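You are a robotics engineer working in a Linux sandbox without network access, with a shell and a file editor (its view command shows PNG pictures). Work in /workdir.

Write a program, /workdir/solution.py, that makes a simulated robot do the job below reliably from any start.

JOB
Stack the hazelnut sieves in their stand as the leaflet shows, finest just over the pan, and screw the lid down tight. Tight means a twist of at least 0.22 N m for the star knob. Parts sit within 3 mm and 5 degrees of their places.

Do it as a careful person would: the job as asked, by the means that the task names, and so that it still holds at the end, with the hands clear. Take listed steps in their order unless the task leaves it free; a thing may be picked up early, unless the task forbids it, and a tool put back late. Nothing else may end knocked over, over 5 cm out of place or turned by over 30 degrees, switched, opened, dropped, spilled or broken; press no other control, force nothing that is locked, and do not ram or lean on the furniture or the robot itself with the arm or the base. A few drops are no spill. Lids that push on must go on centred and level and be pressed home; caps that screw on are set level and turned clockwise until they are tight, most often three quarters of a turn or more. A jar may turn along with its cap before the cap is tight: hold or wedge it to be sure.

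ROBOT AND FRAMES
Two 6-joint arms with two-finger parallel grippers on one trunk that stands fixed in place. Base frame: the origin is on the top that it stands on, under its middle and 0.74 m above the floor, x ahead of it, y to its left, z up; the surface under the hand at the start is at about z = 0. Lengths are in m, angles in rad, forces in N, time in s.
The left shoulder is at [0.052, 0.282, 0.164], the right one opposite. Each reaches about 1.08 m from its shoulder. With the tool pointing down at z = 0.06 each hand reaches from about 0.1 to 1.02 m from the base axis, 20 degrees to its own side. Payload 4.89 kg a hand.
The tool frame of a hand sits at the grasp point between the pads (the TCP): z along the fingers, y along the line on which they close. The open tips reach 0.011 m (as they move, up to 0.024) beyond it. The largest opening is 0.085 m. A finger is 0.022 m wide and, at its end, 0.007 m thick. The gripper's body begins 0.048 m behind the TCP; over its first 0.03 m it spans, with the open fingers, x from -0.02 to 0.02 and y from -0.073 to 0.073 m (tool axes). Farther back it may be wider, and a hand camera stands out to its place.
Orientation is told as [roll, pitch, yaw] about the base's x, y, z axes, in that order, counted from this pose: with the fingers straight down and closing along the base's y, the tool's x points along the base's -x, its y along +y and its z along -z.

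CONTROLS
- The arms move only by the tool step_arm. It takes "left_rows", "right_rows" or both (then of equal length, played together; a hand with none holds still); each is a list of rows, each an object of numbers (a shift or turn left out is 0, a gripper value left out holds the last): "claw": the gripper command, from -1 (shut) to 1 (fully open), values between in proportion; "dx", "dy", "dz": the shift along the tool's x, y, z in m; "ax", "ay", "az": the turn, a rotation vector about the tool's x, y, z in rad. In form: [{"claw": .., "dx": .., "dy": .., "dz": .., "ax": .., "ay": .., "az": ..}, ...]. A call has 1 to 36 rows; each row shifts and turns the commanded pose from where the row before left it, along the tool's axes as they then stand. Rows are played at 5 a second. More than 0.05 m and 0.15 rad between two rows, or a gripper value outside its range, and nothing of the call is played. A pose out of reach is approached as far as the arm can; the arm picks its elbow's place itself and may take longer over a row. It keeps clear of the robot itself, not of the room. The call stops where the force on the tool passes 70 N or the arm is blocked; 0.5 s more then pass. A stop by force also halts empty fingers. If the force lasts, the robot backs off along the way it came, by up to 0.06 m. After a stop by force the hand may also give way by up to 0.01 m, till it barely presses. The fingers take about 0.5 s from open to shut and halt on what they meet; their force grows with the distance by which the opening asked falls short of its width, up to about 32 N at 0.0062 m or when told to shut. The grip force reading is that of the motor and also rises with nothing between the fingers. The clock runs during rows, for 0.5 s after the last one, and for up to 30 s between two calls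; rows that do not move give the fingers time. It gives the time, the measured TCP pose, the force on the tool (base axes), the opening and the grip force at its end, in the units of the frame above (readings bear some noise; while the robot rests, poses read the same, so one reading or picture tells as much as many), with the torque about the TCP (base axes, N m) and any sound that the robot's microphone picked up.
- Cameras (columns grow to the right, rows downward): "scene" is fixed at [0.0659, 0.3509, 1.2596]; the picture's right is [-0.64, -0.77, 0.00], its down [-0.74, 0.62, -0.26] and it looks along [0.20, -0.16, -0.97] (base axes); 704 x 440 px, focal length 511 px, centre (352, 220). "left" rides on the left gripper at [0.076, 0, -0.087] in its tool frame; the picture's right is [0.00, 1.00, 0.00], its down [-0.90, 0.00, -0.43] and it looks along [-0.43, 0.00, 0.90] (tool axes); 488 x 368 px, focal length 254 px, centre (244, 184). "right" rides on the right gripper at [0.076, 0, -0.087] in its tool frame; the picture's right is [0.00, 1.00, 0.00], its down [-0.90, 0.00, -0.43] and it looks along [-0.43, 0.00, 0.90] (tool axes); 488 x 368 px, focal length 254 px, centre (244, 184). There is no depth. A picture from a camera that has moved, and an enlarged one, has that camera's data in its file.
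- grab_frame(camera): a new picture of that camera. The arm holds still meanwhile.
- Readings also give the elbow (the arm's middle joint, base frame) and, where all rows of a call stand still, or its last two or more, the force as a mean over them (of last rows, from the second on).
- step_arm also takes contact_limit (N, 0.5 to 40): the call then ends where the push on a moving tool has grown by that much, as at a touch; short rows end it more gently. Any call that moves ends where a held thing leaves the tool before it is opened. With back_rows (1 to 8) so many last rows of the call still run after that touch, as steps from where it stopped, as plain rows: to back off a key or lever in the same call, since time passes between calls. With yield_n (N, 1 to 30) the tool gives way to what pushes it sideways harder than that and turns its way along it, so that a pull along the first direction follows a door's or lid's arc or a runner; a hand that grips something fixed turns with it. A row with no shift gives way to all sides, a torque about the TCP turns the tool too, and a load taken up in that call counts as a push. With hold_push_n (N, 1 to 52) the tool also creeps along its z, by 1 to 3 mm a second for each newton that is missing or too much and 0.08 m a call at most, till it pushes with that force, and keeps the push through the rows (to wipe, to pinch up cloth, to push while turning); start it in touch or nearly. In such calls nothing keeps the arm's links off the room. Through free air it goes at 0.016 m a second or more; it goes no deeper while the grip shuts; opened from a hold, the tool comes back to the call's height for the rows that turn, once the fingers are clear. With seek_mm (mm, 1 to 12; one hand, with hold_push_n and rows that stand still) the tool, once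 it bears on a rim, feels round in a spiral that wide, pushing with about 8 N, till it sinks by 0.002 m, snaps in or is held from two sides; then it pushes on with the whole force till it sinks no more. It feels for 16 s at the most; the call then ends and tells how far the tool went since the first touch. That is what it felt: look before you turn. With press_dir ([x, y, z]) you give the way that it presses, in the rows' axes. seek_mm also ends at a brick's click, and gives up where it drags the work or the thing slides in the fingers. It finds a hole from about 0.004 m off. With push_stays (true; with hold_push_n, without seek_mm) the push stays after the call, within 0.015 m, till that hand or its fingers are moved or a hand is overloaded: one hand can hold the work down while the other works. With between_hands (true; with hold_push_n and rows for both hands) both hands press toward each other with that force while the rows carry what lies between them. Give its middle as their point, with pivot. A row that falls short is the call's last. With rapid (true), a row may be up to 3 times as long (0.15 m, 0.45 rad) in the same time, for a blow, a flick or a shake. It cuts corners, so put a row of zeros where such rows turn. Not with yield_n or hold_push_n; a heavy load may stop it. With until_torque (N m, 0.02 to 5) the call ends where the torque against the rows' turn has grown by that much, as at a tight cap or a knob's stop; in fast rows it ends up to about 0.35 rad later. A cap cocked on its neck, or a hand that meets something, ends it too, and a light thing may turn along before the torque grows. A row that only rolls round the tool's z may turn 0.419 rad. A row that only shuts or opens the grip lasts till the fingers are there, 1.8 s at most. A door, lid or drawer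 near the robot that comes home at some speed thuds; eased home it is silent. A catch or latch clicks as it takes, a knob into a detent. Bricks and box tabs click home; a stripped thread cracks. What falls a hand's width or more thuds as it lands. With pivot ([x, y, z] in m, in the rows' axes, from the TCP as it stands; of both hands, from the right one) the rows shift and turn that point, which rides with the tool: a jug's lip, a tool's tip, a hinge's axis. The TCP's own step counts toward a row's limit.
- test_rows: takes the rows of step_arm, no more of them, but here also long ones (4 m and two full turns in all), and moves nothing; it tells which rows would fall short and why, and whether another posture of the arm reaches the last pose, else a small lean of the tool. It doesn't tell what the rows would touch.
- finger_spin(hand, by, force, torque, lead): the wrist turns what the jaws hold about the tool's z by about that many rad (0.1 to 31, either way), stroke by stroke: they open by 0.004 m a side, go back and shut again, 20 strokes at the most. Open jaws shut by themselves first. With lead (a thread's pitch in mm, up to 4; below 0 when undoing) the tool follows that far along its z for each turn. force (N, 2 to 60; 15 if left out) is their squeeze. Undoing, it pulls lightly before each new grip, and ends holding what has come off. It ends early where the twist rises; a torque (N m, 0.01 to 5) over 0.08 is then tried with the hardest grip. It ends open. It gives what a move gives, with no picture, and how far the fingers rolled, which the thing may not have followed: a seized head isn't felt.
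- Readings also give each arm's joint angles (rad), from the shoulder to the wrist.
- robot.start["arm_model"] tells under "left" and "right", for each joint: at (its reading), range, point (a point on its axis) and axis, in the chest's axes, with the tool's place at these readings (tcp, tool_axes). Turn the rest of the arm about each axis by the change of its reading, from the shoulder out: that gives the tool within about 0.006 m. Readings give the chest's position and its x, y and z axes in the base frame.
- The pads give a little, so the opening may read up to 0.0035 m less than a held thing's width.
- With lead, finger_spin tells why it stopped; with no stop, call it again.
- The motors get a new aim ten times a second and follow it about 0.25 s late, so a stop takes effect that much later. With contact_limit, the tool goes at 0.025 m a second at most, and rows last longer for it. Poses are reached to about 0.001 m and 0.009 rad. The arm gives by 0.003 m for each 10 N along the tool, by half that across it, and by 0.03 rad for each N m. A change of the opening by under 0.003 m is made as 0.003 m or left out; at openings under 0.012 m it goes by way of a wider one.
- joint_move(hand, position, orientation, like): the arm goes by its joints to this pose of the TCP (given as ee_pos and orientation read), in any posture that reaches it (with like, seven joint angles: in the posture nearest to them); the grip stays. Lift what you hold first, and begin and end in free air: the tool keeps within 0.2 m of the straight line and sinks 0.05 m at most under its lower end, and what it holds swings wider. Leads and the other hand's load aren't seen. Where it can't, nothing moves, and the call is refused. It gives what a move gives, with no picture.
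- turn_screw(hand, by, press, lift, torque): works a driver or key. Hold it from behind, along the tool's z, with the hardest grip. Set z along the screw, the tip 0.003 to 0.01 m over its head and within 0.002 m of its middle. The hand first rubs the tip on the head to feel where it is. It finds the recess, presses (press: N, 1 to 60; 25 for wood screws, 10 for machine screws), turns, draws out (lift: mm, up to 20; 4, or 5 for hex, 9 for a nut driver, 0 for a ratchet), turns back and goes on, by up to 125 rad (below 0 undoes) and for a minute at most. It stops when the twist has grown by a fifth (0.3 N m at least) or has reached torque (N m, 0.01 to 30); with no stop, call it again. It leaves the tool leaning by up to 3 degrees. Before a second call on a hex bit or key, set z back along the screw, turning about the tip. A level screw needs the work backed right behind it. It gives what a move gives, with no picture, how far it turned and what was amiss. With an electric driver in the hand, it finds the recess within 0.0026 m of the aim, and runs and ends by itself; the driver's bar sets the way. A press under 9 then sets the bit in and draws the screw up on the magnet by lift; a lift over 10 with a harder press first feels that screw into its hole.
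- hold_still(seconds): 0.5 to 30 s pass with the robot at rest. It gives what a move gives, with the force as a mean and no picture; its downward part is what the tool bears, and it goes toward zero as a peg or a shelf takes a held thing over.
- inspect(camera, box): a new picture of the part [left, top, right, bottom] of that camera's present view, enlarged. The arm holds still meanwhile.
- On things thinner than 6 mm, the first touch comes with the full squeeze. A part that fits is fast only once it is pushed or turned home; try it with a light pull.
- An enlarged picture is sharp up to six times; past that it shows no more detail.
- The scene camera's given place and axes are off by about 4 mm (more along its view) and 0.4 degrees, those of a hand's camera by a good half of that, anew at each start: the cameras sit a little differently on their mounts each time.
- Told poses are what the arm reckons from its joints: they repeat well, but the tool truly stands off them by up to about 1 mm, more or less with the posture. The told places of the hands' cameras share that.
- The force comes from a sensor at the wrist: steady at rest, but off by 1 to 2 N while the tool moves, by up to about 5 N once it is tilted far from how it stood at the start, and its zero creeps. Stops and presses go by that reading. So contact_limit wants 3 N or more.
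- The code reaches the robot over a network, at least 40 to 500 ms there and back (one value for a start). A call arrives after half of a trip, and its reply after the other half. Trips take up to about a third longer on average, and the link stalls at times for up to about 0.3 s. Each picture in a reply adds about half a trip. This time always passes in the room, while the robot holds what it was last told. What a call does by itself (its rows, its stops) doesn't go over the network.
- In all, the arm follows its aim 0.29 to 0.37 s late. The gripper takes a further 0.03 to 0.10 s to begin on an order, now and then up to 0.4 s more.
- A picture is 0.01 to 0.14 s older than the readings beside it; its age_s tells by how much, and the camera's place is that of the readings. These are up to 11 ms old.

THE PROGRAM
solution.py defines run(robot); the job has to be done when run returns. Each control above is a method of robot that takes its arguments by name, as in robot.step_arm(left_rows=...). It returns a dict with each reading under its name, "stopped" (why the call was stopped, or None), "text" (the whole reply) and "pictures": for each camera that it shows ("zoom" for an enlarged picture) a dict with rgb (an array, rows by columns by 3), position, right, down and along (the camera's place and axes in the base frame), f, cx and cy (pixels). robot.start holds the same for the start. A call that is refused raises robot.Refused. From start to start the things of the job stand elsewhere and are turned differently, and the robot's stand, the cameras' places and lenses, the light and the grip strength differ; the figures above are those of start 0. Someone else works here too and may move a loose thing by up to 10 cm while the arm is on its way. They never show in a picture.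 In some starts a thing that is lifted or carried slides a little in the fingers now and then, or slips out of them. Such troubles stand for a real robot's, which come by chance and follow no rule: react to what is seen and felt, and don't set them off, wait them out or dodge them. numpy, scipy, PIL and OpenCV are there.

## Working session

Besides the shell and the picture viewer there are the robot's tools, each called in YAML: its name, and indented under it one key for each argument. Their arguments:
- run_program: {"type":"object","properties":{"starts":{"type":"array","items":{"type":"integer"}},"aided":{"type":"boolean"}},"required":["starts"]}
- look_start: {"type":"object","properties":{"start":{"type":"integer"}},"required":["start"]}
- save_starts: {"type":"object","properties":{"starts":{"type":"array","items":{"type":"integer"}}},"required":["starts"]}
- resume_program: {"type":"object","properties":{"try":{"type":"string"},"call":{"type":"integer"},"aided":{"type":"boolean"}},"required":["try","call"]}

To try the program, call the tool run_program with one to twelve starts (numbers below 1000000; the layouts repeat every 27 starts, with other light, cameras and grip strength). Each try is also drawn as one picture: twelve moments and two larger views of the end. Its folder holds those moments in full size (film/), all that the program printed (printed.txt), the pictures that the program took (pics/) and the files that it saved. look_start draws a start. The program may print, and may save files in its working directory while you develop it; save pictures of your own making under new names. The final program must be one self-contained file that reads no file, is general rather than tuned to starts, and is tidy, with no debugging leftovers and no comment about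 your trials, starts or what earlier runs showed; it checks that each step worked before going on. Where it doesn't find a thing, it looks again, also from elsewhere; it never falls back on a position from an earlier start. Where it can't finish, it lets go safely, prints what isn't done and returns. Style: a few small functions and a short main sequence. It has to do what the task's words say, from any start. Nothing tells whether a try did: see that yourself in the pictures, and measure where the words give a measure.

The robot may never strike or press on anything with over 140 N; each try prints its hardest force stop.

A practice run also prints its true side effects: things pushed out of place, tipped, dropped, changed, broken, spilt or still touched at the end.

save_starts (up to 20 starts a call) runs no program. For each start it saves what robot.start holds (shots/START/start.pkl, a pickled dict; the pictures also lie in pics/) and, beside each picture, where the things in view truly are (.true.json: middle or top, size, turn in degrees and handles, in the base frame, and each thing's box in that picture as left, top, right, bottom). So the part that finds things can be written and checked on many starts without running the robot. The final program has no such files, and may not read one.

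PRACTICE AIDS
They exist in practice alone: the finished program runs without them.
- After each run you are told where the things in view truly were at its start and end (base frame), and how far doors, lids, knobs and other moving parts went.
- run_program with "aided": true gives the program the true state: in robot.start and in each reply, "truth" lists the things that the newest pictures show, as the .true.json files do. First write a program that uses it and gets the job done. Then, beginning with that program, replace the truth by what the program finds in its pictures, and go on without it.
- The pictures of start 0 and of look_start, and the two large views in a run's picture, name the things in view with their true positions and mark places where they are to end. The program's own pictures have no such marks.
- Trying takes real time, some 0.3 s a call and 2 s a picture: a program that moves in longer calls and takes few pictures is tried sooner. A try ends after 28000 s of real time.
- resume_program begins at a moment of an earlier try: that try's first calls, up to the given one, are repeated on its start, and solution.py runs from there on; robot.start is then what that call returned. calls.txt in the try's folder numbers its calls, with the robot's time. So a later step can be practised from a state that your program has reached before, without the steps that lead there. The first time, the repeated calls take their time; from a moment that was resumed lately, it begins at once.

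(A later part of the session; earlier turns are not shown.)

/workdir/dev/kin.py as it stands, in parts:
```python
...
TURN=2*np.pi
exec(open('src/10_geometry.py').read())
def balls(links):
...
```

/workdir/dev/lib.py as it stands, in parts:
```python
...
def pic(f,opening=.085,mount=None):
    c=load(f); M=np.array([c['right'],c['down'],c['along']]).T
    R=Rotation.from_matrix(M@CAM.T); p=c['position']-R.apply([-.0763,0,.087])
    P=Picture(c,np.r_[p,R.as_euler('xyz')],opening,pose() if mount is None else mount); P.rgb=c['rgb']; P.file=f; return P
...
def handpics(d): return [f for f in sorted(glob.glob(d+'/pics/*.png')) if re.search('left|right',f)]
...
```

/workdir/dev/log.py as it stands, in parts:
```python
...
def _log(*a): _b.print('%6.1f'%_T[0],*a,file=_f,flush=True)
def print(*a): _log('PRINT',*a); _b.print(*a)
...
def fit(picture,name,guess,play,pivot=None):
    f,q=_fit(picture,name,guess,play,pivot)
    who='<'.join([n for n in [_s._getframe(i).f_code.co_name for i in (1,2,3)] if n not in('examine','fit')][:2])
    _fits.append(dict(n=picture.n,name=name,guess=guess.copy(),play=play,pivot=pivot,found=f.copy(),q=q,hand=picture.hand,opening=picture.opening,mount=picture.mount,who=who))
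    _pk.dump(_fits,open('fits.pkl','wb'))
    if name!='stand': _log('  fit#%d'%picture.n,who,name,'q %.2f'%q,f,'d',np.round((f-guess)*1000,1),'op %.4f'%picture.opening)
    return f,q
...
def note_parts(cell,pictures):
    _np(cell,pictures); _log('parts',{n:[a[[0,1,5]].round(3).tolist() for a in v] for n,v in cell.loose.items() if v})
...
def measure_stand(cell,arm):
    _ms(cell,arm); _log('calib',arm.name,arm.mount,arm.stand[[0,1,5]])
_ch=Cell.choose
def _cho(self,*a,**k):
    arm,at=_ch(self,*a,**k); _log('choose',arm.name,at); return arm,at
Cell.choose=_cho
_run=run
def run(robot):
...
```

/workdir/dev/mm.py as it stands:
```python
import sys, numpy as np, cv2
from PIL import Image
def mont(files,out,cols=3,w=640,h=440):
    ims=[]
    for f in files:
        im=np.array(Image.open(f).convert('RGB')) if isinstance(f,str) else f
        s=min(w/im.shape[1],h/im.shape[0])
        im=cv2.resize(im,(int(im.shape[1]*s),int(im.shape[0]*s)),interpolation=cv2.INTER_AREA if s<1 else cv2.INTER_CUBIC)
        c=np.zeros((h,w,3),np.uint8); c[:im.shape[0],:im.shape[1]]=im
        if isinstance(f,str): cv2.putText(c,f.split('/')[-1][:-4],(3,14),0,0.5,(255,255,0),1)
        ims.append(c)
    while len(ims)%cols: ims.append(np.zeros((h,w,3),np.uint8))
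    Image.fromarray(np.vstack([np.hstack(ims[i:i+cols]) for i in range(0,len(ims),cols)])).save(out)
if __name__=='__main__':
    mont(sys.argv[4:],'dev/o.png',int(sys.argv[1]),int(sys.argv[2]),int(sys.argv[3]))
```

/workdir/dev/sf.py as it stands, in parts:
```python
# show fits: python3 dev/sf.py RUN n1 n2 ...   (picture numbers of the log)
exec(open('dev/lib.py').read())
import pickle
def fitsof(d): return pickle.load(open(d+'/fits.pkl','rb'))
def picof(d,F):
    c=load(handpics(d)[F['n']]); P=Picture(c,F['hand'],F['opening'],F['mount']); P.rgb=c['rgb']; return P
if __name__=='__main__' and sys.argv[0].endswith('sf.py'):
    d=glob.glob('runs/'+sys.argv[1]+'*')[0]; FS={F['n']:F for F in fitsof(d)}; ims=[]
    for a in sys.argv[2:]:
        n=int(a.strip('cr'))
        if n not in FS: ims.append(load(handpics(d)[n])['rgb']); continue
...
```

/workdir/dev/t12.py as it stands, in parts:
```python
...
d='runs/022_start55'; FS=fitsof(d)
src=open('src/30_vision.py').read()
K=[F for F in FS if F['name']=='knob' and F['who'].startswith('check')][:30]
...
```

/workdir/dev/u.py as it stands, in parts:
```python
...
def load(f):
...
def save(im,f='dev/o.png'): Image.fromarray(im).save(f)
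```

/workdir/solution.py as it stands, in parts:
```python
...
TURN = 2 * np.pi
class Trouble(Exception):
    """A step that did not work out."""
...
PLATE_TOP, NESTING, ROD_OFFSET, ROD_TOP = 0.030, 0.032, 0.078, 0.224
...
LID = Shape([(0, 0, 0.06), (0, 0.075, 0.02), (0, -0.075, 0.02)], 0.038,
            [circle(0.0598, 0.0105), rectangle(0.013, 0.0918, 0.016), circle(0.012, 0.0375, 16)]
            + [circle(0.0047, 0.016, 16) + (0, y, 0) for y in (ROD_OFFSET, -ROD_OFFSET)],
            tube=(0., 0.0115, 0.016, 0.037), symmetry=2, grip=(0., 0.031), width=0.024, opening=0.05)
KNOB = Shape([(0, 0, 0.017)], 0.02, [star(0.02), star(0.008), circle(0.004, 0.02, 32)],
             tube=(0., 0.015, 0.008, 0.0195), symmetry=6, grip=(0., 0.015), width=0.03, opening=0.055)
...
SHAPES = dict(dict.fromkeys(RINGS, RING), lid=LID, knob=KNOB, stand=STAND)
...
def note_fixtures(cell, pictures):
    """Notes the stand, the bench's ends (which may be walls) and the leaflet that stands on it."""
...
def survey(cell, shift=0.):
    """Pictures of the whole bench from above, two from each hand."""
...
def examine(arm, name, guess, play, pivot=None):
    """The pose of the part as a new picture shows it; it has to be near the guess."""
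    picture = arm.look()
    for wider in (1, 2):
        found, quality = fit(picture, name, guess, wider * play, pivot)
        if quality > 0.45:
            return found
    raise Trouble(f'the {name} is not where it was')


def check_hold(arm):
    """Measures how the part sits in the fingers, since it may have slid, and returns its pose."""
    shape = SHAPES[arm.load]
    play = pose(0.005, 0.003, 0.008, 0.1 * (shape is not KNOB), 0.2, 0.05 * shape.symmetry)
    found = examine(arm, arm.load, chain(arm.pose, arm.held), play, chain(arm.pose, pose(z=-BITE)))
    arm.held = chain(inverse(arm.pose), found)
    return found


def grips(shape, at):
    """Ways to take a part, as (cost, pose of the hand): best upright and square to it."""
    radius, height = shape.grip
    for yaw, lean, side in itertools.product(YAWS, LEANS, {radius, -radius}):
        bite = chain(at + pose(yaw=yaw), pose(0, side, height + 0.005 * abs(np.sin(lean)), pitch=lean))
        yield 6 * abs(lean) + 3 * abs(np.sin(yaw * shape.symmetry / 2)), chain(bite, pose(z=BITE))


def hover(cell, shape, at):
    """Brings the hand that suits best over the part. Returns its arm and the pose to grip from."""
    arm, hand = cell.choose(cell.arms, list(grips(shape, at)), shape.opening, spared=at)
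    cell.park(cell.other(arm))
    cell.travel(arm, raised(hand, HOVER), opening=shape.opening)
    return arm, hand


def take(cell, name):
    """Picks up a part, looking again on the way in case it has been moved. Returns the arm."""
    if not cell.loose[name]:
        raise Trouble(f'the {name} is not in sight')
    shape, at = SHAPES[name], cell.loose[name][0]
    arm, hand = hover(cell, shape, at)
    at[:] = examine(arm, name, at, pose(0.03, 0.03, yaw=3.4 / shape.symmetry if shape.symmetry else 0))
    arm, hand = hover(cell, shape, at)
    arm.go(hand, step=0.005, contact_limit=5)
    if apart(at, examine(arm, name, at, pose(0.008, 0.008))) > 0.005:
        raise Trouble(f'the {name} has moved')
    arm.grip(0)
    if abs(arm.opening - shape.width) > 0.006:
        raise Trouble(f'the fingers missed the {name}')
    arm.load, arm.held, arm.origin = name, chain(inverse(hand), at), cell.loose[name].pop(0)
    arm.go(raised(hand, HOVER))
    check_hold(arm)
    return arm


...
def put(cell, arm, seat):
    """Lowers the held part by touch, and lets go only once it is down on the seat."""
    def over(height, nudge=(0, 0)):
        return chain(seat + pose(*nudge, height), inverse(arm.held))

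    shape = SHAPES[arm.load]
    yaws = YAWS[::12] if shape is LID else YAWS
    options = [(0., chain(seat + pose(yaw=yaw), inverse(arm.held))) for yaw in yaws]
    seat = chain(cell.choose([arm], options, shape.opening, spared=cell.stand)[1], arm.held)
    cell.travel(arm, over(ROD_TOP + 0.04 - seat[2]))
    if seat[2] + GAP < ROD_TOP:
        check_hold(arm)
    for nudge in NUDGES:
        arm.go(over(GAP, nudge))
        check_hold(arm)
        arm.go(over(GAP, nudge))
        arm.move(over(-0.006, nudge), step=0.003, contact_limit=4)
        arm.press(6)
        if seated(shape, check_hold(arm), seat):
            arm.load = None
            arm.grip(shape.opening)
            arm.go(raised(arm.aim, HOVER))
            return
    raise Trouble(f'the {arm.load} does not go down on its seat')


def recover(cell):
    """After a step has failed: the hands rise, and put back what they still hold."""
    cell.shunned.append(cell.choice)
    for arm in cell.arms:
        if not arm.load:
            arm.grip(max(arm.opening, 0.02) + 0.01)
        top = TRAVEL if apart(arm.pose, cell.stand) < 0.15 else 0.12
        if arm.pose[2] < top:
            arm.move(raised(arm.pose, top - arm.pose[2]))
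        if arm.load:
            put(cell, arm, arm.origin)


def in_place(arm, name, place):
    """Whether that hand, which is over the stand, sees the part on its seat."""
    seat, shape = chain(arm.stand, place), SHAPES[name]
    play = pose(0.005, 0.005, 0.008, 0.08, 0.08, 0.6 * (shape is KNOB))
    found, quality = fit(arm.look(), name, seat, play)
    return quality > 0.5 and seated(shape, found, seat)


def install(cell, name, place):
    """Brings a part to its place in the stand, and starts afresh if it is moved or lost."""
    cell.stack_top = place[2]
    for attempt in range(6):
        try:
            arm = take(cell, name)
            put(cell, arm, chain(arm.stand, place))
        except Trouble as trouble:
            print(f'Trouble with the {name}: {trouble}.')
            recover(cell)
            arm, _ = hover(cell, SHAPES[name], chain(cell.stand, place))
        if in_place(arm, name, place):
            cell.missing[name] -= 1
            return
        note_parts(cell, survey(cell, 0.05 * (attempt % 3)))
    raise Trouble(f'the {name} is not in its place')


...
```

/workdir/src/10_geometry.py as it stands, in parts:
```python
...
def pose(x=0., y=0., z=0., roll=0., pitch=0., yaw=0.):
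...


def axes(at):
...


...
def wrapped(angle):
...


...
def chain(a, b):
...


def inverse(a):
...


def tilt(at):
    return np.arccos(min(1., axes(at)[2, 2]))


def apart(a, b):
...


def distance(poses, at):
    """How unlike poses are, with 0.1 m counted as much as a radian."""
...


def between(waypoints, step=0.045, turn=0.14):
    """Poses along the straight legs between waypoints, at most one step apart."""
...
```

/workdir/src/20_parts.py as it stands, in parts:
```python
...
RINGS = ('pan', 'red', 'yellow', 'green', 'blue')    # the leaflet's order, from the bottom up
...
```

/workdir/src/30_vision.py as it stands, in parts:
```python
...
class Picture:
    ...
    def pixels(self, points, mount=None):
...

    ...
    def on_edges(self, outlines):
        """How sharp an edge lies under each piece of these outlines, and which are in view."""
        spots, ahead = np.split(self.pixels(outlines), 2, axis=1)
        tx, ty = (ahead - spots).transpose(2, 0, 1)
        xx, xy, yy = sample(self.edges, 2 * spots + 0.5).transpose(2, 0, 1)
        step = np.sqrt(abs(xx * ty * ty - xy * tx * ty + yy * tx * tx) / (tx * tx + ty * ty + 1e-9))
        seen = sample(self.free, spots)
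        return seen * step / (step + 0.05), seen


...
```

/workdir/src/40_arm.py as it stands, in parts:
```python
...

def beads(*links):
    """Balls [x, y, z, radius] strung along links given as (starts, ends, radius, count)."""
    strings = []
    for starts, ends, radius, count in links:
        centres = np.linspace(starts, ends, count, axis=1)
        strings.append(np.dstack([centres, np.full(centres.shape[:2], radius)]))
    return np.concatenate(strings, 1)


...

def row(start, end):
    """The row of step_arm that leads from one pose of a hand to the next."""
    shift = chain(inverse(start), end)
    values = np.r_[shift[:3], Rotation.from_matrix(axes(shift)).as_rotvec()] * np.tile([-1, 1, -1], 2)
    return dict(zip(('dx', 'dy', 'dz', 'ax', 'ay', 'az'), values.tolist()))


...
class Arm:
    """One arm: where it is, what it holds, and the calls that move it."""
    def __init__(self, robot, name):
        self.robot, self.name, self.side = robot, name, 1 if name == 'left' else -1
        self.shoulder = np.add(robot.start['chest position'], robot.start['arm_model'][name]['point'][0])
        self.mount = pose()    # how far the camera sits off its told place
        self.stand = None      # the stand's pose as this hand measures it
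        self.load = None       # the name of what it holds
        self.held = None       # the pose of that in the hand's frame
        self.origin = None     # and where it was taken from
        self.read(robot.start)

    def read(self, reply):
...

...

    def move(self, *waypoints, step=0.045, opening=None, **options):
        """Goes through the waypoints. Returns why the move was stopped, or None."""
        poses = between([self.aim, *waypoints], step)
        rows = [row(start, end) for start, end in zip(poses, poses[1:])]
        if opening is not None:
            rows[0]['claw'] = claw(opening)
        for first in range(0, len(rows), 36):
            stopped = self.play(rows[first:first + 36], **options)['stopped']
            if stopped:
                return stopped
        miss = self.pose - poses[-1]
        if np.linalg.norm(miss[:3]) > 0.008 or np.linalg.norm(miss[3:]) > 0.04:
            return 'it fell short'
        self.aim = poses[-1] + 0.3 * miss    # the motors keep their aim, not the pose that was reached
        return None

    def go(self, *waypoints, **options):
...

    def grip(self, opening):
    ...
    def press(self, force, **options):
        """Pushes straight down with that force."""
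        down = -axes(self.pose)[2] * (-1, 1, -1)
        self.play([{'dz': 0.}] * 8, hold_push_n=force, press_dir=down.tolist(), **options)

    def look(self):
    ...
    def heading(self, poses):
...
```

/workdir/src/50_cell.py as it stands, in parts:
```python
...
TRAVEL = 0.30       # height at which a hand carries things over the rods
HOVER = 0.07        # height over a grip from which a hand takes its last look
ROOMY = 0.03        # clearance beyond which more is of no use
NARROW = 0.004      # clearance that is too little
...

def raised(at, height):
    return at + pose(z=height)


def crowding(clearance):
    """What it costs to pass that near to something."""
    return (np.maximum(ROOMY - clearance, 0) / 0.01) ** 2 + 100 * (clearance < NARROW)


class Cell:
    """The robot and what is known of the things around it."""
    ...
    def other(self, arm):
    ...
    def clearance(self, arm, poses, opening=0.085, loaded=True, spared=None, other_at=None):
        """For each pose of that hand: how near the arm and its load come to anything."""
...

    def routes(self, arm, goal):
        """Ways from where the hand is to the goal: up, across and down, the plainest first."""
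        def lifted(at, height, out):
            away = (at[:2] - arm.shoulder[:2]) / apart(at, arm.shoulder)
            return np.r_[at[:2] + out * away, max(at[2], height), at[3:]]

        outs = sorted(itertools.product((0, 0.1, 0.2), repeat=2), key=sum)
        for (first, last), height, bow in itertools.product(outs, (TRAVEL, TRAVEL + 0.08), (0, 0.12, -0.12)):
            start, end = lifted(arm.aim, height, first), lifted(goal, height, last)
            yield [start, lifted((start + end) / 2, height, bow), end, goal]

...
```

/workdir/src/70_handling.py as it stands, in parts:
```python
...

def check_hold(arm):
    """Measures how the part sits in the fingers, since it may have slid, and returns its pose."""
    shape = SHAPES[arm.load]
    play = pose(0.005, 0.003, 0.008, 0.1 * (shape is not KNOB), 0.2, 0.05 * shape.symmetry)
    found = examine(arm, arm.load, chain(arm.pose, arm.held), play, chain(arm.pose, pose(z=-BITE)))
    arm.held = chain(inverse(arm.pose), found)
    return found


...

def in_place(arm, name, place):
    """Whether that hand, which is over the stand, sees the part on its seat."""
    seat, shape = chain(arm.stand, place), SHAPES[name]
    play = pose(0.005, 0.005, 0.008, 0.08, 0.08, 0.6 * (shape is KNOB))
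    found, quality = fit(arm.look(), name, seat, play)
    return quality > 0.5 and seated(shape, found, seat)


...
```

```bash
cd /workdir && python3 - <<'EOF'
import pickle,glob,json
exec(''.join(open(f).read() for f in sorted(glob.glob('src/*.py'))))
np.set_printoptions(precision=3,suppress=True,linewidth=170)
o=pickle.load(open('runs/025_start60/reach.pkl','rb')); far=o[0][5]; print('shoulder in 60',far[:2]-.5*np.array([np.cos(-.6),np.sin(-.6)]))
LAY=json.load(open('dev/layouts.json'))
class R: pass
for s in range(27):
    r=R(); r.start=pickle.load(open(f'shots/{s}/start.pkl','rb')); cell=Cell(r)
    near=sorted((round(min(apart(t['centre'],a.shoulder) for a in cell.arms),3),t['name'][:6]) for t in LAY[str(s)])[:2]
    print(s,cell.arms[0].shoulder,cell.arms[1].shoulder,near)
EOF
```

```text
shoulder in 60 [ 0.06 -0.42]
0 [0.06  0.42  0.164] [ 0.06  -0.42   0.164] [(np.float64(0.189), 'blue s'), (np.float64(0.234), 'star k')]
1 [0.06  0.42  0.164] [ 0.06  -0.42   0.164] [(np.float64(0.272), 'blue s'), (np.float64(0.279), 'green ')]
2 [0.06  0.42  0.164] [ 0.06  -0.42   0.164] [(np.float64(0.162), 'green '), (np.float64(0.223), 'star k')]
3 [0.06  0.42  0.164] [ 0.06  -0.42   0.164] [(np.float64(0.151), 'star k'), (np.float64(0.153), 'star k')]
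4 [0.06  0.42  0.164] [ 0.06  -0.42   0.164] [(np.float64(0.247), 'red si'), (np.float64(0.312), 'star k')]
5 [0.06  0.42  0.164] [ 0.06  -0.42   0.164] [(np.float64(0.278), 'blue s'), (np.float64(0.321), 'sieve ')]
6 [0.06  0.42  0.164] [ 0.06  -0.42   0.164] [(np.float64(0.122), 'star k'), (np.float64(0.24), 'star k')]
7 [0.06  0.42  0.164] [ 0.06  -0.42   0.164] [(np.float64(0.226), 'green '), (np.float64(0.279), 'yellow')]
8 [0.06  0.42  0.164] [ 0.06  -0.42   0.164] [(np.float64(0.254), 'yellow'), (np.float64(0.281), 'blue s')]
9 [0.06  0.42  0.164] [ 0.06  -0.42   0.164] [(np.float64(0.171), 'star k'), (np.float64(0.223), 'yellow')]
10 [0.06  0.42  0.164] [ 0.06  -0.42   0.164] [(np.float64(0.245), 'star k'), (np.float64(0.249), 'blue s')]
11 [0.06  0.42  0.164] [ 0.06  -0.42   0.164] [(np.float64(0.228), 'green '), (np.float64(0.237), 'yellow')]
12 [0.06  0.42  0.164] [ 0.06  -0.42   0.164] [(np.float64(0.174), 'yellow'), (np.float64(0.205), 'star k')]
13 [0.06  0.42  0.164] [ 0.06  -0.42   0.164] [(np.float64(0.197), 'star k'), (np.float64(0.254), 'blue s')]
14 [0.06  0.42  0.164] [ 0.06  -0.42   0.164] [(np.float64(0.184), 'yellow'), (np.float64(0.257), 'blue s')]
15 [0.06  0.42  0.164] [ 0.06  -0.42   0.164] [(np.float64(0.262), 'green '), (np.float64(0.296), 'yellow')]
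16 [0.06  0.42  0.164] [ 0.06  -0.42   0.164] [(np.float64(0.178), 'green '), (np.float64(0.294), 'star k')]
17 [0.06  0.42  0.164] [ 0.06  -0.42   0.164] [(np.float64(0.257), 'green '), (np.float64(0.284), 'yellow')]
18 [0.06  0.42  0.164] [ 0.06  -0.42   0.164] [(np.float64(0.217), 'blue s'), (np.float64(0.274), 'star k')]
19 [0.06  0.42  0.164] [ 0.06  -0.42   0.164] [(np.float64(0.235), 'yellow'), (np.float64(0.246), 'star k')]
20 [0.06  0.42  0.164] [ 0.06  -0.42   0.164] [(np.float64(0.168), 'star k'), (np.float64(0.27), 'green ')]
21 [0.06  0.42  0.164] [ 0.06  -0.42   0.164] [(np.float64(0.221), 'yellow'), (np.float64(0.264), 'star k')]
22 [0.06  0.42  0.164] [ 0.06  -0.42   0.164] [(np.float64(0.2), 'blue s'), (np.float64(0.384), 'star k')]
23 [0.06  0.42  0.164] [ 0.06  -0.42   0.164] [(np.float64(0.19), 'yellow'), (np.float64(0.264), 'star k')]
24 [0.06  0.42  0.164] [ 0.06  -0.42   0.164] [(np.float64(0.195), 'green '), (np.float64(0.197), 'red si')]
25 [0.06  0.42  0.164] [ 0.06  -0.42   0.164] [(np.float64(0.257), 'green '), (np.float64(0.289), 'yellow')]
26 [0.06  0.42  0.164] [ 0.06  -0.42   0.164] [(np.float64(0.225), 'yellow'), (np.float64(0.305), 'star k')]
```

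```bash
cd /workdir && cat > dev/t13.py <<'EOF'
exec(open('dev/sf.py').read().split("if __name__")[0])
src=open('src/30_vision.py').read()
old="""        step = np.sqrt(abs(xx * ty * ty - xy * tx * ty + yy * tx * tx) / (tx * tx + ty * ty + 1e-9))
"""
assert old in src
cases=[]
for d in sorted(glob.glob('runs/023_start*')):
    FS=fitsof(d)
    if '63' in d: continue
    k=0
    for F in FS:
        if F['name']=='stand': continue
        w=F['who'].split('<')[-1]; k+=1
        if w=='check_hold' and k%3: continue
        if '60' in d and F['n']>80: continue
        P=picof(d,F); P.colours=None
        right=not(w=='in_place' and F['q']<.55)
        cases.append((P,F['name'],F['guess'],F['play'],F['pivot'],w,right,F['found']))
        if w=='in_place' and right and F['name'] in RINGS:
            nxt='lid' if F['name']=='blue' else 'red'
            cases.append((P,nxt,F['guess']+pose(z=.032),F['play'],None,w,False,None))
        if w=='in_place' and right and F['name']=='lid':
            for y in (.078,-.078): cases.append((P,'knob',chain(F['guess'],pose(0,y,.0235)),pose(.005,.005,.008,.08,.08,.6),None,w,False,None))
        if w=='take' and F['play'][0]>.02:
            cases.append((P,F['name'],F['guess']+pose(.06,-.02),F['play'],None,w,False,None))
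print(len(cases))
var={'base':old,
 'coh':"""        across = abs(xx * ty * ty - xy * tx * ty + yy * tx * tx) / (tx * tx + ty * ty + 1e-9)
        step = np.sqrt(across) * (across / (xx + yy + 1e-9)) ** 2
""",
 'coh8':"""        across = abs(xx * ty * ty - xy * tx * ty + yy * tx * tx) / (tx * tx + ty * ty + 1e-9)
        step = np.sqrt(across) * np.minimum(1,across / (xx + yy + 1e-9)) ** 8
"""}
for vn,v in var.items():
    ns=dict(globals()); exec(src.replace(old,v),ns); R={}; err=[]
    for P,name,g,play,piv,w,right,found in cases:
        P.__class__=ns['Picture']
        f,q=ns['fit'](P,name,g,play,piv); R.setdefault(('ring' if name in RINGS else name,right),[]).append(q)
        if right: err.append(np.linalg.norm((f-found)[:3])*1e3)
    print(vn,'moved',np.percentile(err,[50,90,100]).round(1))
    for n in('ring','lid','knob'): print('  ',n,'right',np.sort(R[n,True])[:5].round(2),'median',np.median(R[n,True]).round(2),'wrong',np.sort(R[n,False])[-5:].round(2))
EOF
python3 dev/t13.py
```

```text
257
base moved [0. 0. 0.]
   ring right [0.53 0.53 0.55 0.55 0.56] median 0.64 wrong [0.38 0.38 0.38 0.4  0.41]
   lid right [0.63 0.63 0.63 0.63 0.64] median 0.67 wrong [0.47 0.52 0.52 0.54 0.54]
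   knob right [0.63 0.63 0.64 0.65 0.65] median 0.71 wrong [0.41 0.41 0.46 0.49 0.5 ]
coh moved [0.  0.2 0.9]
   ring right [0.49 0.5  0.51 0.51 0.53] median 0.61 wrong [0.32 0.33 0.33 0.34 0.34]
   lid right [0.57 0.57 0.57 0.58 0.59] median 0.64 wrong [0.36 0.4  0.41 0.43 0.44]
   knob right [0.58 0.58 0.6  0.6  0.61] median 0.69 wrong [0.29 0.3  0.33 0.34 0.35]
coh8 moved [0.1 0.3 2.8]
   ring right [0.42 0.42 0.43 0.44 0.46] median 0.57 wrong [0.25 0.27 0.27 0.28 0.31]
   lid right [0.51 0.52 0.53 0.53 0.54] median 0.6 wrong [0.31 0.33 0.36 0.38 0.39]
   knob right [0.5  0.5  0.53 0.54 0.55] median 0.64 wrong [0.22 0.22 0.23 0.26 0.26]
```

```bash
cd /workdir && python3 - <<'EOF'
def sub(f,a,b):
    s=open(f).read(); assert a in s,(f,a); open(f,'w').write(s.replace(a,b))
sub('src/30_vision.py','''        step = np.sqrt(abs(xx * ty * ty - xy * tx * ty + yy * tx * tx) / (tx * tx + ty * ty + 1e-9))
''','''        across = abs(xx * ty * ty - xy * tx * ty + yy * tx * tx) / (tx * tx + ty * ty + 1e-9)
        step = np.sqrt(across) * (across / (xx + yy + 1e-9)) ** 2
''')
sub('src/10_geometry.py','''def tilt(at):''','''def raised(at, height):
    return at + pose(z=height)


def backed(at, length):
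    """The pose (or each of several) moved along its own z."""
    return np.concatenate([at[..., :3] + length * axes(at)[..., 2], at[..., 3:]], -1)


def tilt(at):''')
sub('src/10_geometry.py','np.arccos(min(1., axes(at)[2, 2]))','np.arccos(np.clip(axes(at)[2, 2], -1, 1))')
sub('src/40_arm.py','''def row(start, end):
    """The row of step_arm that leads from one pose of a hand to the next."""
    shift = chain(inverse(start), end)
    values = np.r_[shift[:3], Rotation.from_matrix(axes(shift)).as_rotvec()] * np.tile([-1, 1, -1], 2)
    return dict(zip(('dx', 'dy', 'dz', 'ax', 'ay', 'az'), values.tolist()))
''','''def rows_along(poses):
    """The rows of step_arm that lead a hand from each pose to the next."""
    rows = []
    for start, end in zip(poses, poses[1:]):
        shift = chain(inverse(start), end)
        values = np.r_[shift[:3] * TO_TOOL, Rotation.from_matrix(axes(shift)).as_rotvec() * TO_TOOL]
        rows.append(dict(zip(('dx', 'dy', 'dz', 'ax', 'ay', 'az'), values.tolist())))
    return rows
''')
sub('src/40_arm.py','''def beads(*links):''','''TO_TOOL = (-1, 1, -1)    # from the axes of a hand's frame to those that the robot's rows use


def beads(*links):''')
sub('src/40_arm.py','rows = [row(start, end) for start, end in zip(poses, poses[1:])]','rows = rows_along(poses)')
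sub('src/40_arm.py','down = -axes(self.pose)[2] * (-1, 1, -1)','down = -axes(self.pose)[2] * TO_TOOL')
sub('src/40_arm.py','''    def move(self,''','''    def reaches(self, *waypoints):
        """Whether the robot could take this hand through the waypoints. Nothing moves."""
        rows = rows_along(between([self.aim, *waypoints], step=1., turn=0.5))
        try:
            reply = self.robot.test_rows(**{f'{self.name}_rows': rows})
        except self.robot.Refused:
            return False
        return f'{self.name} hand would fall short' not in reply

    def move(self,''')
sub('src/40_arm.py',"# and where it was taken from","# and the hand's pose when it took it")
sub('src/40_arm.py',"""        self.held = None       # the pose of that in the hand's frame
""","""        self.gripped = None    # the pose of that in the hand's frame when it was gripped
        self.held = None       # the same as it was last seen
""")
sub('src/50_cell.py','''def raised(at, height):
    return at + pose(z=height)


''','')
s=open('src/50_cell.py').read()
a=s.index('    def routes(self'); 
s=s[:a]+'''    def route(self, arm, goal, opening, *onward):
        """Waypoints to the goal, straight or up, across and down, that keep best clear of
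        everything and from which the arm also gets on to the onward poses; or None."""
        def lifted(at, height, out):
            away = (at[:2] - arm.shoulder[:2]) / apart(at, arm.shoulder)
            return np.r_[at[:2] + out * away, max(at[2], height), at[3:]]

        routes, rated = [[goal]], []
        outs = sorted(itertools.product((0, 0.1, 0.2), repeat=2), key=sum)
        for (first, last), height, bow in itertools.product(outs, (TRAVEL, TRAVEL + 0.08), (0, 0.12, -0.12)):
            start, end = lifted(arm.aim, height, first), lifted(goal, height, last)
            routes.append([start, lifted((start + end) / 2, height, bow), end, goal])
        for route in routes:
            room = self.clearance(arm, between([arm.aim, *route], 0.02), max(arm.opening, opening or 0))
            if room.min() > ROOMY and arm.reaches(*route, *onward):
                return route
            if room.min() > min(NARROW, room[0] - 0.002):
                rated.append((crowding(room).sum() + 0.1 * len(room), route))
        best = [route for _, route in sorted(rated, key=lambda option: option[0])[:4]]
        return next((route for route in best if arm.reaches(*route, *onward)), None)

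    def travel(self, arm, goal, opening=None):
        route = self.route(arm, goal, opening)
        if route is None:
            raise Trouble(f'no clear way for the {arm.name} arm')
        arm.go(*route, opening=opening)

    def parking(self, arm):
        return pose(0.42, self.stand[1] + arm.side * 0.45, 0.42)

    def park(self, arm):
        if np.linalg.norm((arm.pose - self.parking(arm))[:3]) > 0.02:
            self.travel(arm, self.parking(arm))

    def approach(self, arms, options, lead_in, opening, spared):
        """Of (cost, pose) options for a hand, picks one that leaves room and is within reach, and
        brings the hand to lead_in(pose). Returns the arm and the pose."""
        rated = []
        for arm in arms:
            costs, poses = map(np.array, zip(*options))
            swing = wrapped(poses[:, 5] - arm.heading(poses)[0])
            poses[:, 5] = arm.heading(poses)[0] + swing
            room = np.min([self.clearance(arm, these, opening, False, spared, self.parking(self.other(arm)))
                           for these in (poses, lead_in(poses))], 0)
            costs += crowding(room) + 0.2 * abs(swing) + 0.2 * distance(poses, arm.pose)
            costs += 6 * np.maximum(-arm.side * poses[:, 1], 0)
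            costs += sum(4 * (distance(poses, failed) < 0.6) for failed in self.shunned)
            rated += [(costs[i], arm, poses[i]) for i in np.argsort(costs)[:12] if room[i] > NARROW]
        for _, arm, self.choice in sorted(rated, key=lambda option: option[0]):
            self.park(self.other(arm))
            route = self.route(arm, lead_in(self.choice), opening, self.choice)
            if route:
                arm.go(*route, opening=None if arm.load else opening)
                return arm, self.choice
        raise Trouble('no hand has room to get there')


'''
open('src/50_cell.py','w').write(s)
EOF
cat > src/70_handling.py <<'EOF'
# ---------------------------------------------------------------- taking and placing

BITE = 0.013    # how far beyond the TCP the shut pads bite
GAP = 0.035     # height over its seat at which a part is lined up
YAWS = np.arange(24) * TURN / 24
LEANS = np.arange(-4, 5) * 0.2
NUDGES = ((0, 0), (0, 0), (0.0015, 0), (-0.0015, 0), (0, 0.0015), (0, -0.0015))


def examine(arm, name, guess, play, pivot=None):
    """The pose of the part as a new picture shows it; it has to be near the guess."""
    picture = arm.look()
    for wider in (1, 2):
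        found, quality = fit(picture, name, guess, wider * play, pivot)
        if quality > 0.42:
            return found
    raise Trouble('it is not where it was')


def check_hold(arm):
    """Measures how the part sits in the fingers, since it may have slid, and returns its pose."""
    shape = SHAPES[arm.load]
    play = pose(0.005, 0.003, 0.01, 0.1 * (shape is not KNOB), 0.2, 0.05 * shape.symmetry)
    found = examine(arm, arm.load, chain(arm.pose, arm.gripped), play, backed(arm.pose, -BITE))
    arm.held = chain(inverse(arm.pose), found)
    return found


def grips(shape, at):
    """Ways to take a part, as (cost, pose of the hand): best upright and square to it."""
    radius, height = shape.grip
    for yaw, lean, side in itertools.product(YAWS, LEANS, {radius, -radius}):
        bite = chain(at + pose(yaw=yaw), pose(0, side, height + 0.005 * abs(np.sin(lean)), pitch=lean))
        yield 6 * abs(lean) + 2 * abs(np.sin(yaw * shape.symmetry / 2)), backed(bite, BITE)


def hover(cell, shape, at):
    """Brings the hand that suits best over the part. Returns its arm and the pose to grip from."""
    return cell.approach(cell.arms, list(grips(shape, at)), lambda hand: backed(hand, HOVER),
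                         shape.opening, spared=at)


def take(cell, name):
    """Picks up a part, looking again on the way in case it has been moved. Returns the arm."""
    if not cell.loose[name]:
        raise Trouble('it is not in sight')
    shape, at = SHAPES[name], cell.loose[name][0]
    arm, hand = hover(cell, shape, at)
    at[:] = examine(arm, name, at, pose(0.03, 0.03, yaw=3.4 / shape.symmetry if shape.symmetry else 0))
    arm, hand = hover(cell, shape, at)
    arm.go(hand, step=0.005, contact_limit=8)
    if apart(at, examine(arm, name, at, pose(0.008, 0.008))) > 0.005:
        raise Trouble('it has moved')
    arm.grip(0)
    if abs(arm.opening - shape.width) > 0.006:
        raise Trouble('the fingers missed it')
    arm.load, arm.origin = name, hand
    arm.held = arm.gripped = chain(inverse(hand), cell.loose[name].pop(0))
    arm.go(backed(hand, HOVER))
    check_hold(arm)
    return arm


def let_go(arm):
    opening, arm.load = SHAPES[arm.load].opening, None
    arm.grip(opening)
    arm.go(backed(arm.aim, HOVER) if arm.pose[2] < 0.05 else raised(arm.aim, HOVER))


def seated(shape, at, seat):
    return apart(at, seat) < 0.004 and at[2] + shape.discs[0, 2] * tilt(at) < seat[2] + 0.004


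def put(cell, arm, seat):
    """Lowers the held part by touch, and lets go only once it is down on the seat."""
    def over(height, nudge):
        return chain(seat + pose(*nudge, height), inverse(arm.held))

    shape, lift = SHAPES[arm.load], ROD_TOP + 0.04 - seat[2]
    yaws = YAWS[::12] if shape is LID else YAWS
    options = [(0., chain(seat + pose(yaw=yaw), inverse(arm.held))) for yaw in yaws]
    _, hand = cell.approach([arm], options, lambda hand: raised(hand, lift), shape.opening, cell.stand)
    seat = chain(hand, arm.held)
    if lift > 0.1:
        check_hold(arm)
    for nudge in NUDGES:
        arm.go(over(GAP, nudge))
        check_hold(arm)
        arm.go(over(GAP, nudge))
        arm.move(over(-0.006, nudge), step=0.003, contact_limit=4)
        arm.press(6)
        if seated(shape, check_hold(arm), seat):
            return let_go(arm)
    raise Trouble('it does not go down on its seat')


def put_back(cell, arm):
    """Sets the held part down where it was taken from."""
    cell.travel(arm, backed(arm.origin, HOVER))
    arm.move(backed(arm.origin, -0.01), step=0.003, contact_limit=4)
    let_go(arm)


def recover(cell):
    """After a step has failed: the hands rise, and put back what they still hold."""
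    cell.shunned.append(cell.choice)
    for arm in cell.arms:
        if not arm.load:
            arm.grip(max(arm.opening, 0.02) + 0.01)
        if apart(arm.pose, cell.stand) < 0.1:
            arm.move(raised(arm.pose, max(TRAVEL - arm.pose[2], 0)))
        elif arm.pose[2] < 0.08:
            arm.move(backed(arm.pose, HOVER))
        if arm.load:
            put_back(cell, arm)


def in_place(arm, name, place):
    """Whether that hand, which is over the stand, sees the part on its seat."""
    seat, shape = chain(arm.stand, place), SHAPES[name]
    play = pose(0.005, 0.005, 0.008, 0.08, 0.08, 0.6 * (shape is KNOB))
    found, quality = fit(arm.look(), name, seat, play)
    return quality > 0.5 and seated(shape, found, seat)


def install(cell, name, place):
    """Brings a part to its place in the stand, and starts afresh if it is moved or lost."""
    cell.stack_top = place[2]
    for attempt in range(6):
        try:
            arm = take(cell, name)
            put(cell, arm, chain(arm.stand, place))
        except Trouble as trouble:
            print(f'Trouble with the {name}: {trouble}.')
            recover(cell)
            arm, _ = hover(cell, SHAPES[name], chain(cell.stand, place))
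        if in_place(arm, name, place):
            cell.missing[name] -= 1
            return
        note_parts(cell, survey(cell, 0.05 * (attempt % 3)))
    raise Trouble(f'the {name} is not in its place')


EOF
python3 - <<'EOF'
s=open('/workdir/dev/log.py').read()
s=s.replace("""_ch=Cell.choose
def _cho(self,*a,**k):
    arm,at=_ch(self,*a,**k); _log('choose',arm.name,at); return arm,at
Cell.choose=_cho
""","""_ch=Cell.approach
def _cho(self,*a,**k):
    arm,at=_ch(self,*a,**k); _log('approach',arm.name,at); return arm,at
Cell.approach=_cho
_re=Arm.reaches
def _rea(self,*w):
    ok=_re(self,*w)
    if not ok: _log('   unreachable',self.name,len(w),w[-1])
    return ok
Arm.reaches=_rea
""")
open('/workdir/dev/log.py','w').write(s)
EOF
cat > dev/main_drop.py <<'EOF'
def run(robot):
    cell=Cell(robot)
    pictures=survey(cell); note_fixtures(cell,pictures); note_parts(cell,pictures)
    for arm in cell.arms: measure_stand(cell,arm)
    rng=np.random.default_rng(int(abs(robot.start['left_ee_pos'][0])*1e4))
    for k,lean in enumerate(([0.,.9],[.3,1.3],[0,1.6])[rng.integers(3)]):
        try:
            arm=take(cell,'knob'); o=arm.origin.copy()
            arm.go(o+pose(z=.08)); arm.load=None
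            if lean: arm.go(o+pose(z=.09,pitch=min(lean,.9)))
            arm.grip(.06); arm.play([{'dz':0}]*6)
            cell.travel(arm,o+pose(z=.25)); arm.look(); cell.travel(arm,o+pose(z=.07)); arm.look(); cell.travel(arm,o+pose(z=.25))
        except Trouble as e: print(e); recover(cell)
    survey(cell)
EOF
cat src/*.py dev/main_drop.py dev/log.py > solution.py
```

```text
(no output)
```

run_program:
  starts: [55,59,61,62]
  aided: true

```text
start 55: the program ran to its end; ended at 127 s after 104 calls; force stops 0; side effects: none; picture: runs/026_start55/film.png
truly, at the start (base frame, m): sieve pan middle [0.386, -0.251, 0.02], turned 176.0 degrees; red sieve middle [0.587, -0.186, 0.02], turned -32.0 degrees; yellow sieve middle [0.476, 0.435, 0.02], turned 87.0 degrees; green sieve middle [0.124, -0.149, 0.02], turned -24.0 degrees; blue sieve middle [0.275, 0.253, 0.02], turned 127.0 degrees; sieve lid middle [0.468, 0.205, 0.019], turned -86.0 degrees; star knob middle [0.35, -0.477, 0.01], turned 150.0 degrees; star knob middle [0.219, -0.006, 0.01], turned 22.0 degrees; leaflet middle [0.7, 0.217, 0.133], turned -93.0 degrees
truly, at the end (base frame, m): sieve pan middle [0.386, -0.251, 0.02], turned 176.0 degrees; red sieve middle [0.587, -0.186, 0.02], turned -32.0 degrees; yellow sieve middle [0.476, 0.435, 0.02], turned 87.0 degrees; green sieve middle [0.124, -0.149, 0.02], turned -24.0 degrees; blue sieve middle [0.275, 0.253, 0.02], turned 127.0 degrees; sieve lid middle [0.468, 0.205, 0.019], turned -86.0 degrees; star knob middle [0.152, -0.453, 0.01], turned -26.0 degrees; star knob middle [0.177, 0.022, 0.01], turned 96.0 degrees

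start 59: the program ran to its end; ended at 135 s after 104 calls; force stops 0; side effects: none; picture: runs/026_start59/film.png
truly, at the start (base frame, m): sieve pan middle [0.378, -0.38, 0.02], turned -10.0 degrees; red sieve middle [0.601, 0.048, 0.02], turned 161.0 degrees; yellow sieve middle [0.369, 0.521, 0.02], turned -143.0 degrees; green sieve middle [0.233, -0.06, 0.02], turned 123.0 degrees; blue sieve middle [0.174, 0.167, 0.02], turned -80.0 degrees; sieve lid middle [0.484, 0.315, 0.019], turned -72.0 degrees; star knob middle [0.371, -0.103, 0.01], turned 49.0 degrees; star knob middle [0.42, -0.255, 0.01], turned 78.0 degrees; leaflet middle [0.7, 0.496, 0.133], turned -93.0 degrees
truly, at the end (base frame, m):

start 61: the program ran to its end; ended at 132 s after 96 calls; force stops 2, the hardest at 322 N; side effects: none; picture: runs/026_start61/film.png
truly, at the start (base frame, m): sieve pan middle [0.445, -0.354, 0.02], turned -173.0 degrees; red sieve middle [0.598, -0.039, 0.02], turned -135.0 degrees; yellow sieve middle [0.334, 0.367, 0.02], turned 180.0 degrees; blue sieve middle [0.185, 0.0, 0.02], turned -138.0 degrees; sieve lid middle [0.466, 0.181, 0.019], turned -110.0 degrees; star knob middle [0.419, -0.201, 0.01], turned 8.0 degrees; star knob middle [0.326, -0.23, 0.01], turned 98.0 degrees
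truly, at the end (base frame, m): sieve pan middle [0.445, -0.354, 0.02], turned -173.0 degrees; red sieve middle [0.598, -0.039, 0.02], turned -135.0 degrees; yellow sieve middle [0.334, 0.367, 0.02], turned 180.0 degrees; green sieve middle [0.187, -0.233, 0.02], turned 85.0 degrees; blue sieve middle [0.185, 0.0, 0.02], turned -138.0 degrees; sieve lid middle [0.466, 0.181, 0.019], turned -110.0 degrees; star knob middle [0.531, -0.213, 0.016], turned -111.0 degrees; star knob middle [0.407, -0.261, 0.01], turned 65.0 degrees
the right arm did not arrive: stopped in row 7 (right hand): the force on the tool passed its limit at 322 N (the readings are from after the stop); the commanded pose is now the measured one

start 62: the program ran to its end; ended at 141 s after 104 calls; force stops 0; side effects: none; picture: runs/026_start62/film.png
truly, at the start (base frame, m): sieve pan middle [0.569, -0.348, 0.02], turned 8.0 degrees; red sieve middle [0.566, -0.096, 0.02], turned 106.0 degrees; yellow sieve middle [0.314, 0.412, 0.02], turned -18.0 degrees; green sieve middle [0.145, -0.067, 0.02], turned 11.0 degrees; blue sieve middle [0.17, 0.161, 0.02], turned -164.0 degrees; sieve lid middle [0.513, 0.181, 0.019], turned -93.0 degrees; star knob middle [0.475, -0.234, 0.01], turned 145.0 degrees; star knob middle [0.384, -0.449, 0.01], turned -66.0 degrees; leaflet middle [0.71, 0.265, 0.133], turned -90.0 degrees
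truly, at the end (base frame, m): sieve pan middle [0.569, -0.348, 0.02], turned 8.0 degrees; red sieve middle [0.566, -0.096, 0.02], turned 106.0 degrees; yellow sieve middle [0.314, 0.412, 0.02], turned -18.0 degrees; green sieve middle [0.145, -0.067, 0.02], turned 11.0 degrees; blue sieve middle [0.17, 0.161, 0.02], turned -164.0 degrees; sieve lid middle [0.513, 0.181, 0.019], turned -93.0 degrees; star knob middle [0.348, -0.388, 0.01], turned 139.0 degrees; star knob middle [0.445, -0.362, 0.016], turned 145.0 degrees
```

```bash
cd /workdir && tail -n +4 runs/026_start61/log.txt | cut -c1-200; cat > dev/t14.py <<'EOF'
exec(open('dev/lib.py').read())
K={55:[(.152,-.453),(.177,.022)],61:[(.531,-.213),(.407,-.261)],62:[(.348,-.388),(.445,-.362)]}
ims=[]
for s,ks in K.items():
    fs=handpics(f'runs/026_start{s}')[-6:]
    for k in ks:
        got=[]
        for f in fs:
            P=pic(f); u,v=P.pixels(np.array([[*k,.012]]))[0]; dist=np.linalg.norm(P.place-(*k,0))
            w=int(.04*254/dist)
            if w<u<488-w and w<v<368-w and P.free[int(v),int(u)]: got.append((dist,P.rgb[int(v)-w:int(v)+w,int(u)-w:int(u)+w]))
        got.sort(key=lambda g:g[0]); ims+=[(255*(g[1]/255.)**.6).astype(np.uint8) for g in (got+got)[:2]]
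mont(ims,'dev/m0.png',6,214,214)
EOF
python3 dev/t14.py; python3 - <<'EOF'
from PIL import Image
a=Image.open('/workdir/dev/m0.png');b=Image.open('/workdir/runs/026_start61/film.png').crop((0,200,1280,600))
c=Image.new('RGB',(1284,828));c.paste(a,(0,0));c.paste(b,(0,428));c.save('/workdir/dev/o.png')
EOF
```

```text
  77.8 approach right [ 0.328 -0.226  0.028  0.     0.     0.   ]
  77.8   fit#14 take<run knob q 0.73 [ 0.3253 -0.2286  0.      0.      0.     -0.403 ] d [  -2.7   -2.6    0.     0.     0.  -403. ] op 0.0552
  80.4 approach right [ 0.3253 -0.2286  0.028   0.      0.      0.6442]
  84.1     right {'contact_limit': 8} -> [ 0.3257 -0.2287  0.0273 -0.005  -0.002   0.647 ] op 0.0552 F [0.  0.1 0.1]   
  84.1   fit#15 take<run knob q 0.67 [ 0.325  -0.2292  0.      0.      0.     -0.403 ] d [-0.2 -0.6  0.   0.   0.   0. ] op 0.0552
  87.0   fit#16 check_hold<take knob q 0.73 [ 0.325  -0.228   0.0694 -0.0214  0.0146 -0.3929] d [ -0.8   0.4  -0.4 -24.1  13.9   5.3] op 0.0324
 100.0 approach right [ 0.42   -0.198   0.028   0.      0.      2.0944]
 100.0   fit#19 take<run knob q 0.74 [ 0.4186 -0.1996  0.      0.      0.      0.1541] d [ -1.4  -1.6   0.    0.    0.  154.1] op 0.0556
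 102.0 approach right [ 0.4186 -0.1996  0.028   0.      0.      2.2485]
 105.7     right {'contact_limit': 8} -> [ 0.4189 -0.1995  0.0273 -0.002   0.      2.25  ] op 0.0552 F [0.  0.3 0.1]   
 105.7   fit#20 take<run knob q 0.75 [ 0.4186 -0.1997  0.      0.      0.      0.1541] d [ 0.  -0.1  0.   0.   0.   0. ] op 0.0552
 108.7   fit#21 check_hold<take knob q 0.83 [ 0.4188 -0.1993  0.0697 -0.0151 -0.011   0.1547] d [  0.7   0.2  -0.  -16.1  -9.3  -0.9] op 0.0329
 112.1     right {} -> [ 0.4132 -0.2037  0.1171 -0.061   0.695   2.251 ] op 0.0329 F [ 8.4  4.  -5.1] stopped in row 7 (right hand): the force on the tool passed   
 112.1 PRINT the right arm did not arrive: stopped in row 7 (right hand): the force on the tool passed its limit at 322 N (the readings are from after the stop); the commanded pose is now the measured
 113.2     left {} -> [ 0.4203  0.4222  0.4188 -0.007   0.     -0.002 ] op 0.0400 F [-0.2 -1.   0.8] stopped in row 1 (right hand): the force on the tool passed   
 114.3     right {} -> [ 0.4161 -0.2031  0.1201 -0.066   0.691   2.246 ] op 0.0428 F [ 1.3 -2.1  0.4]  ['heard: thud'] 
 132.3 END
```

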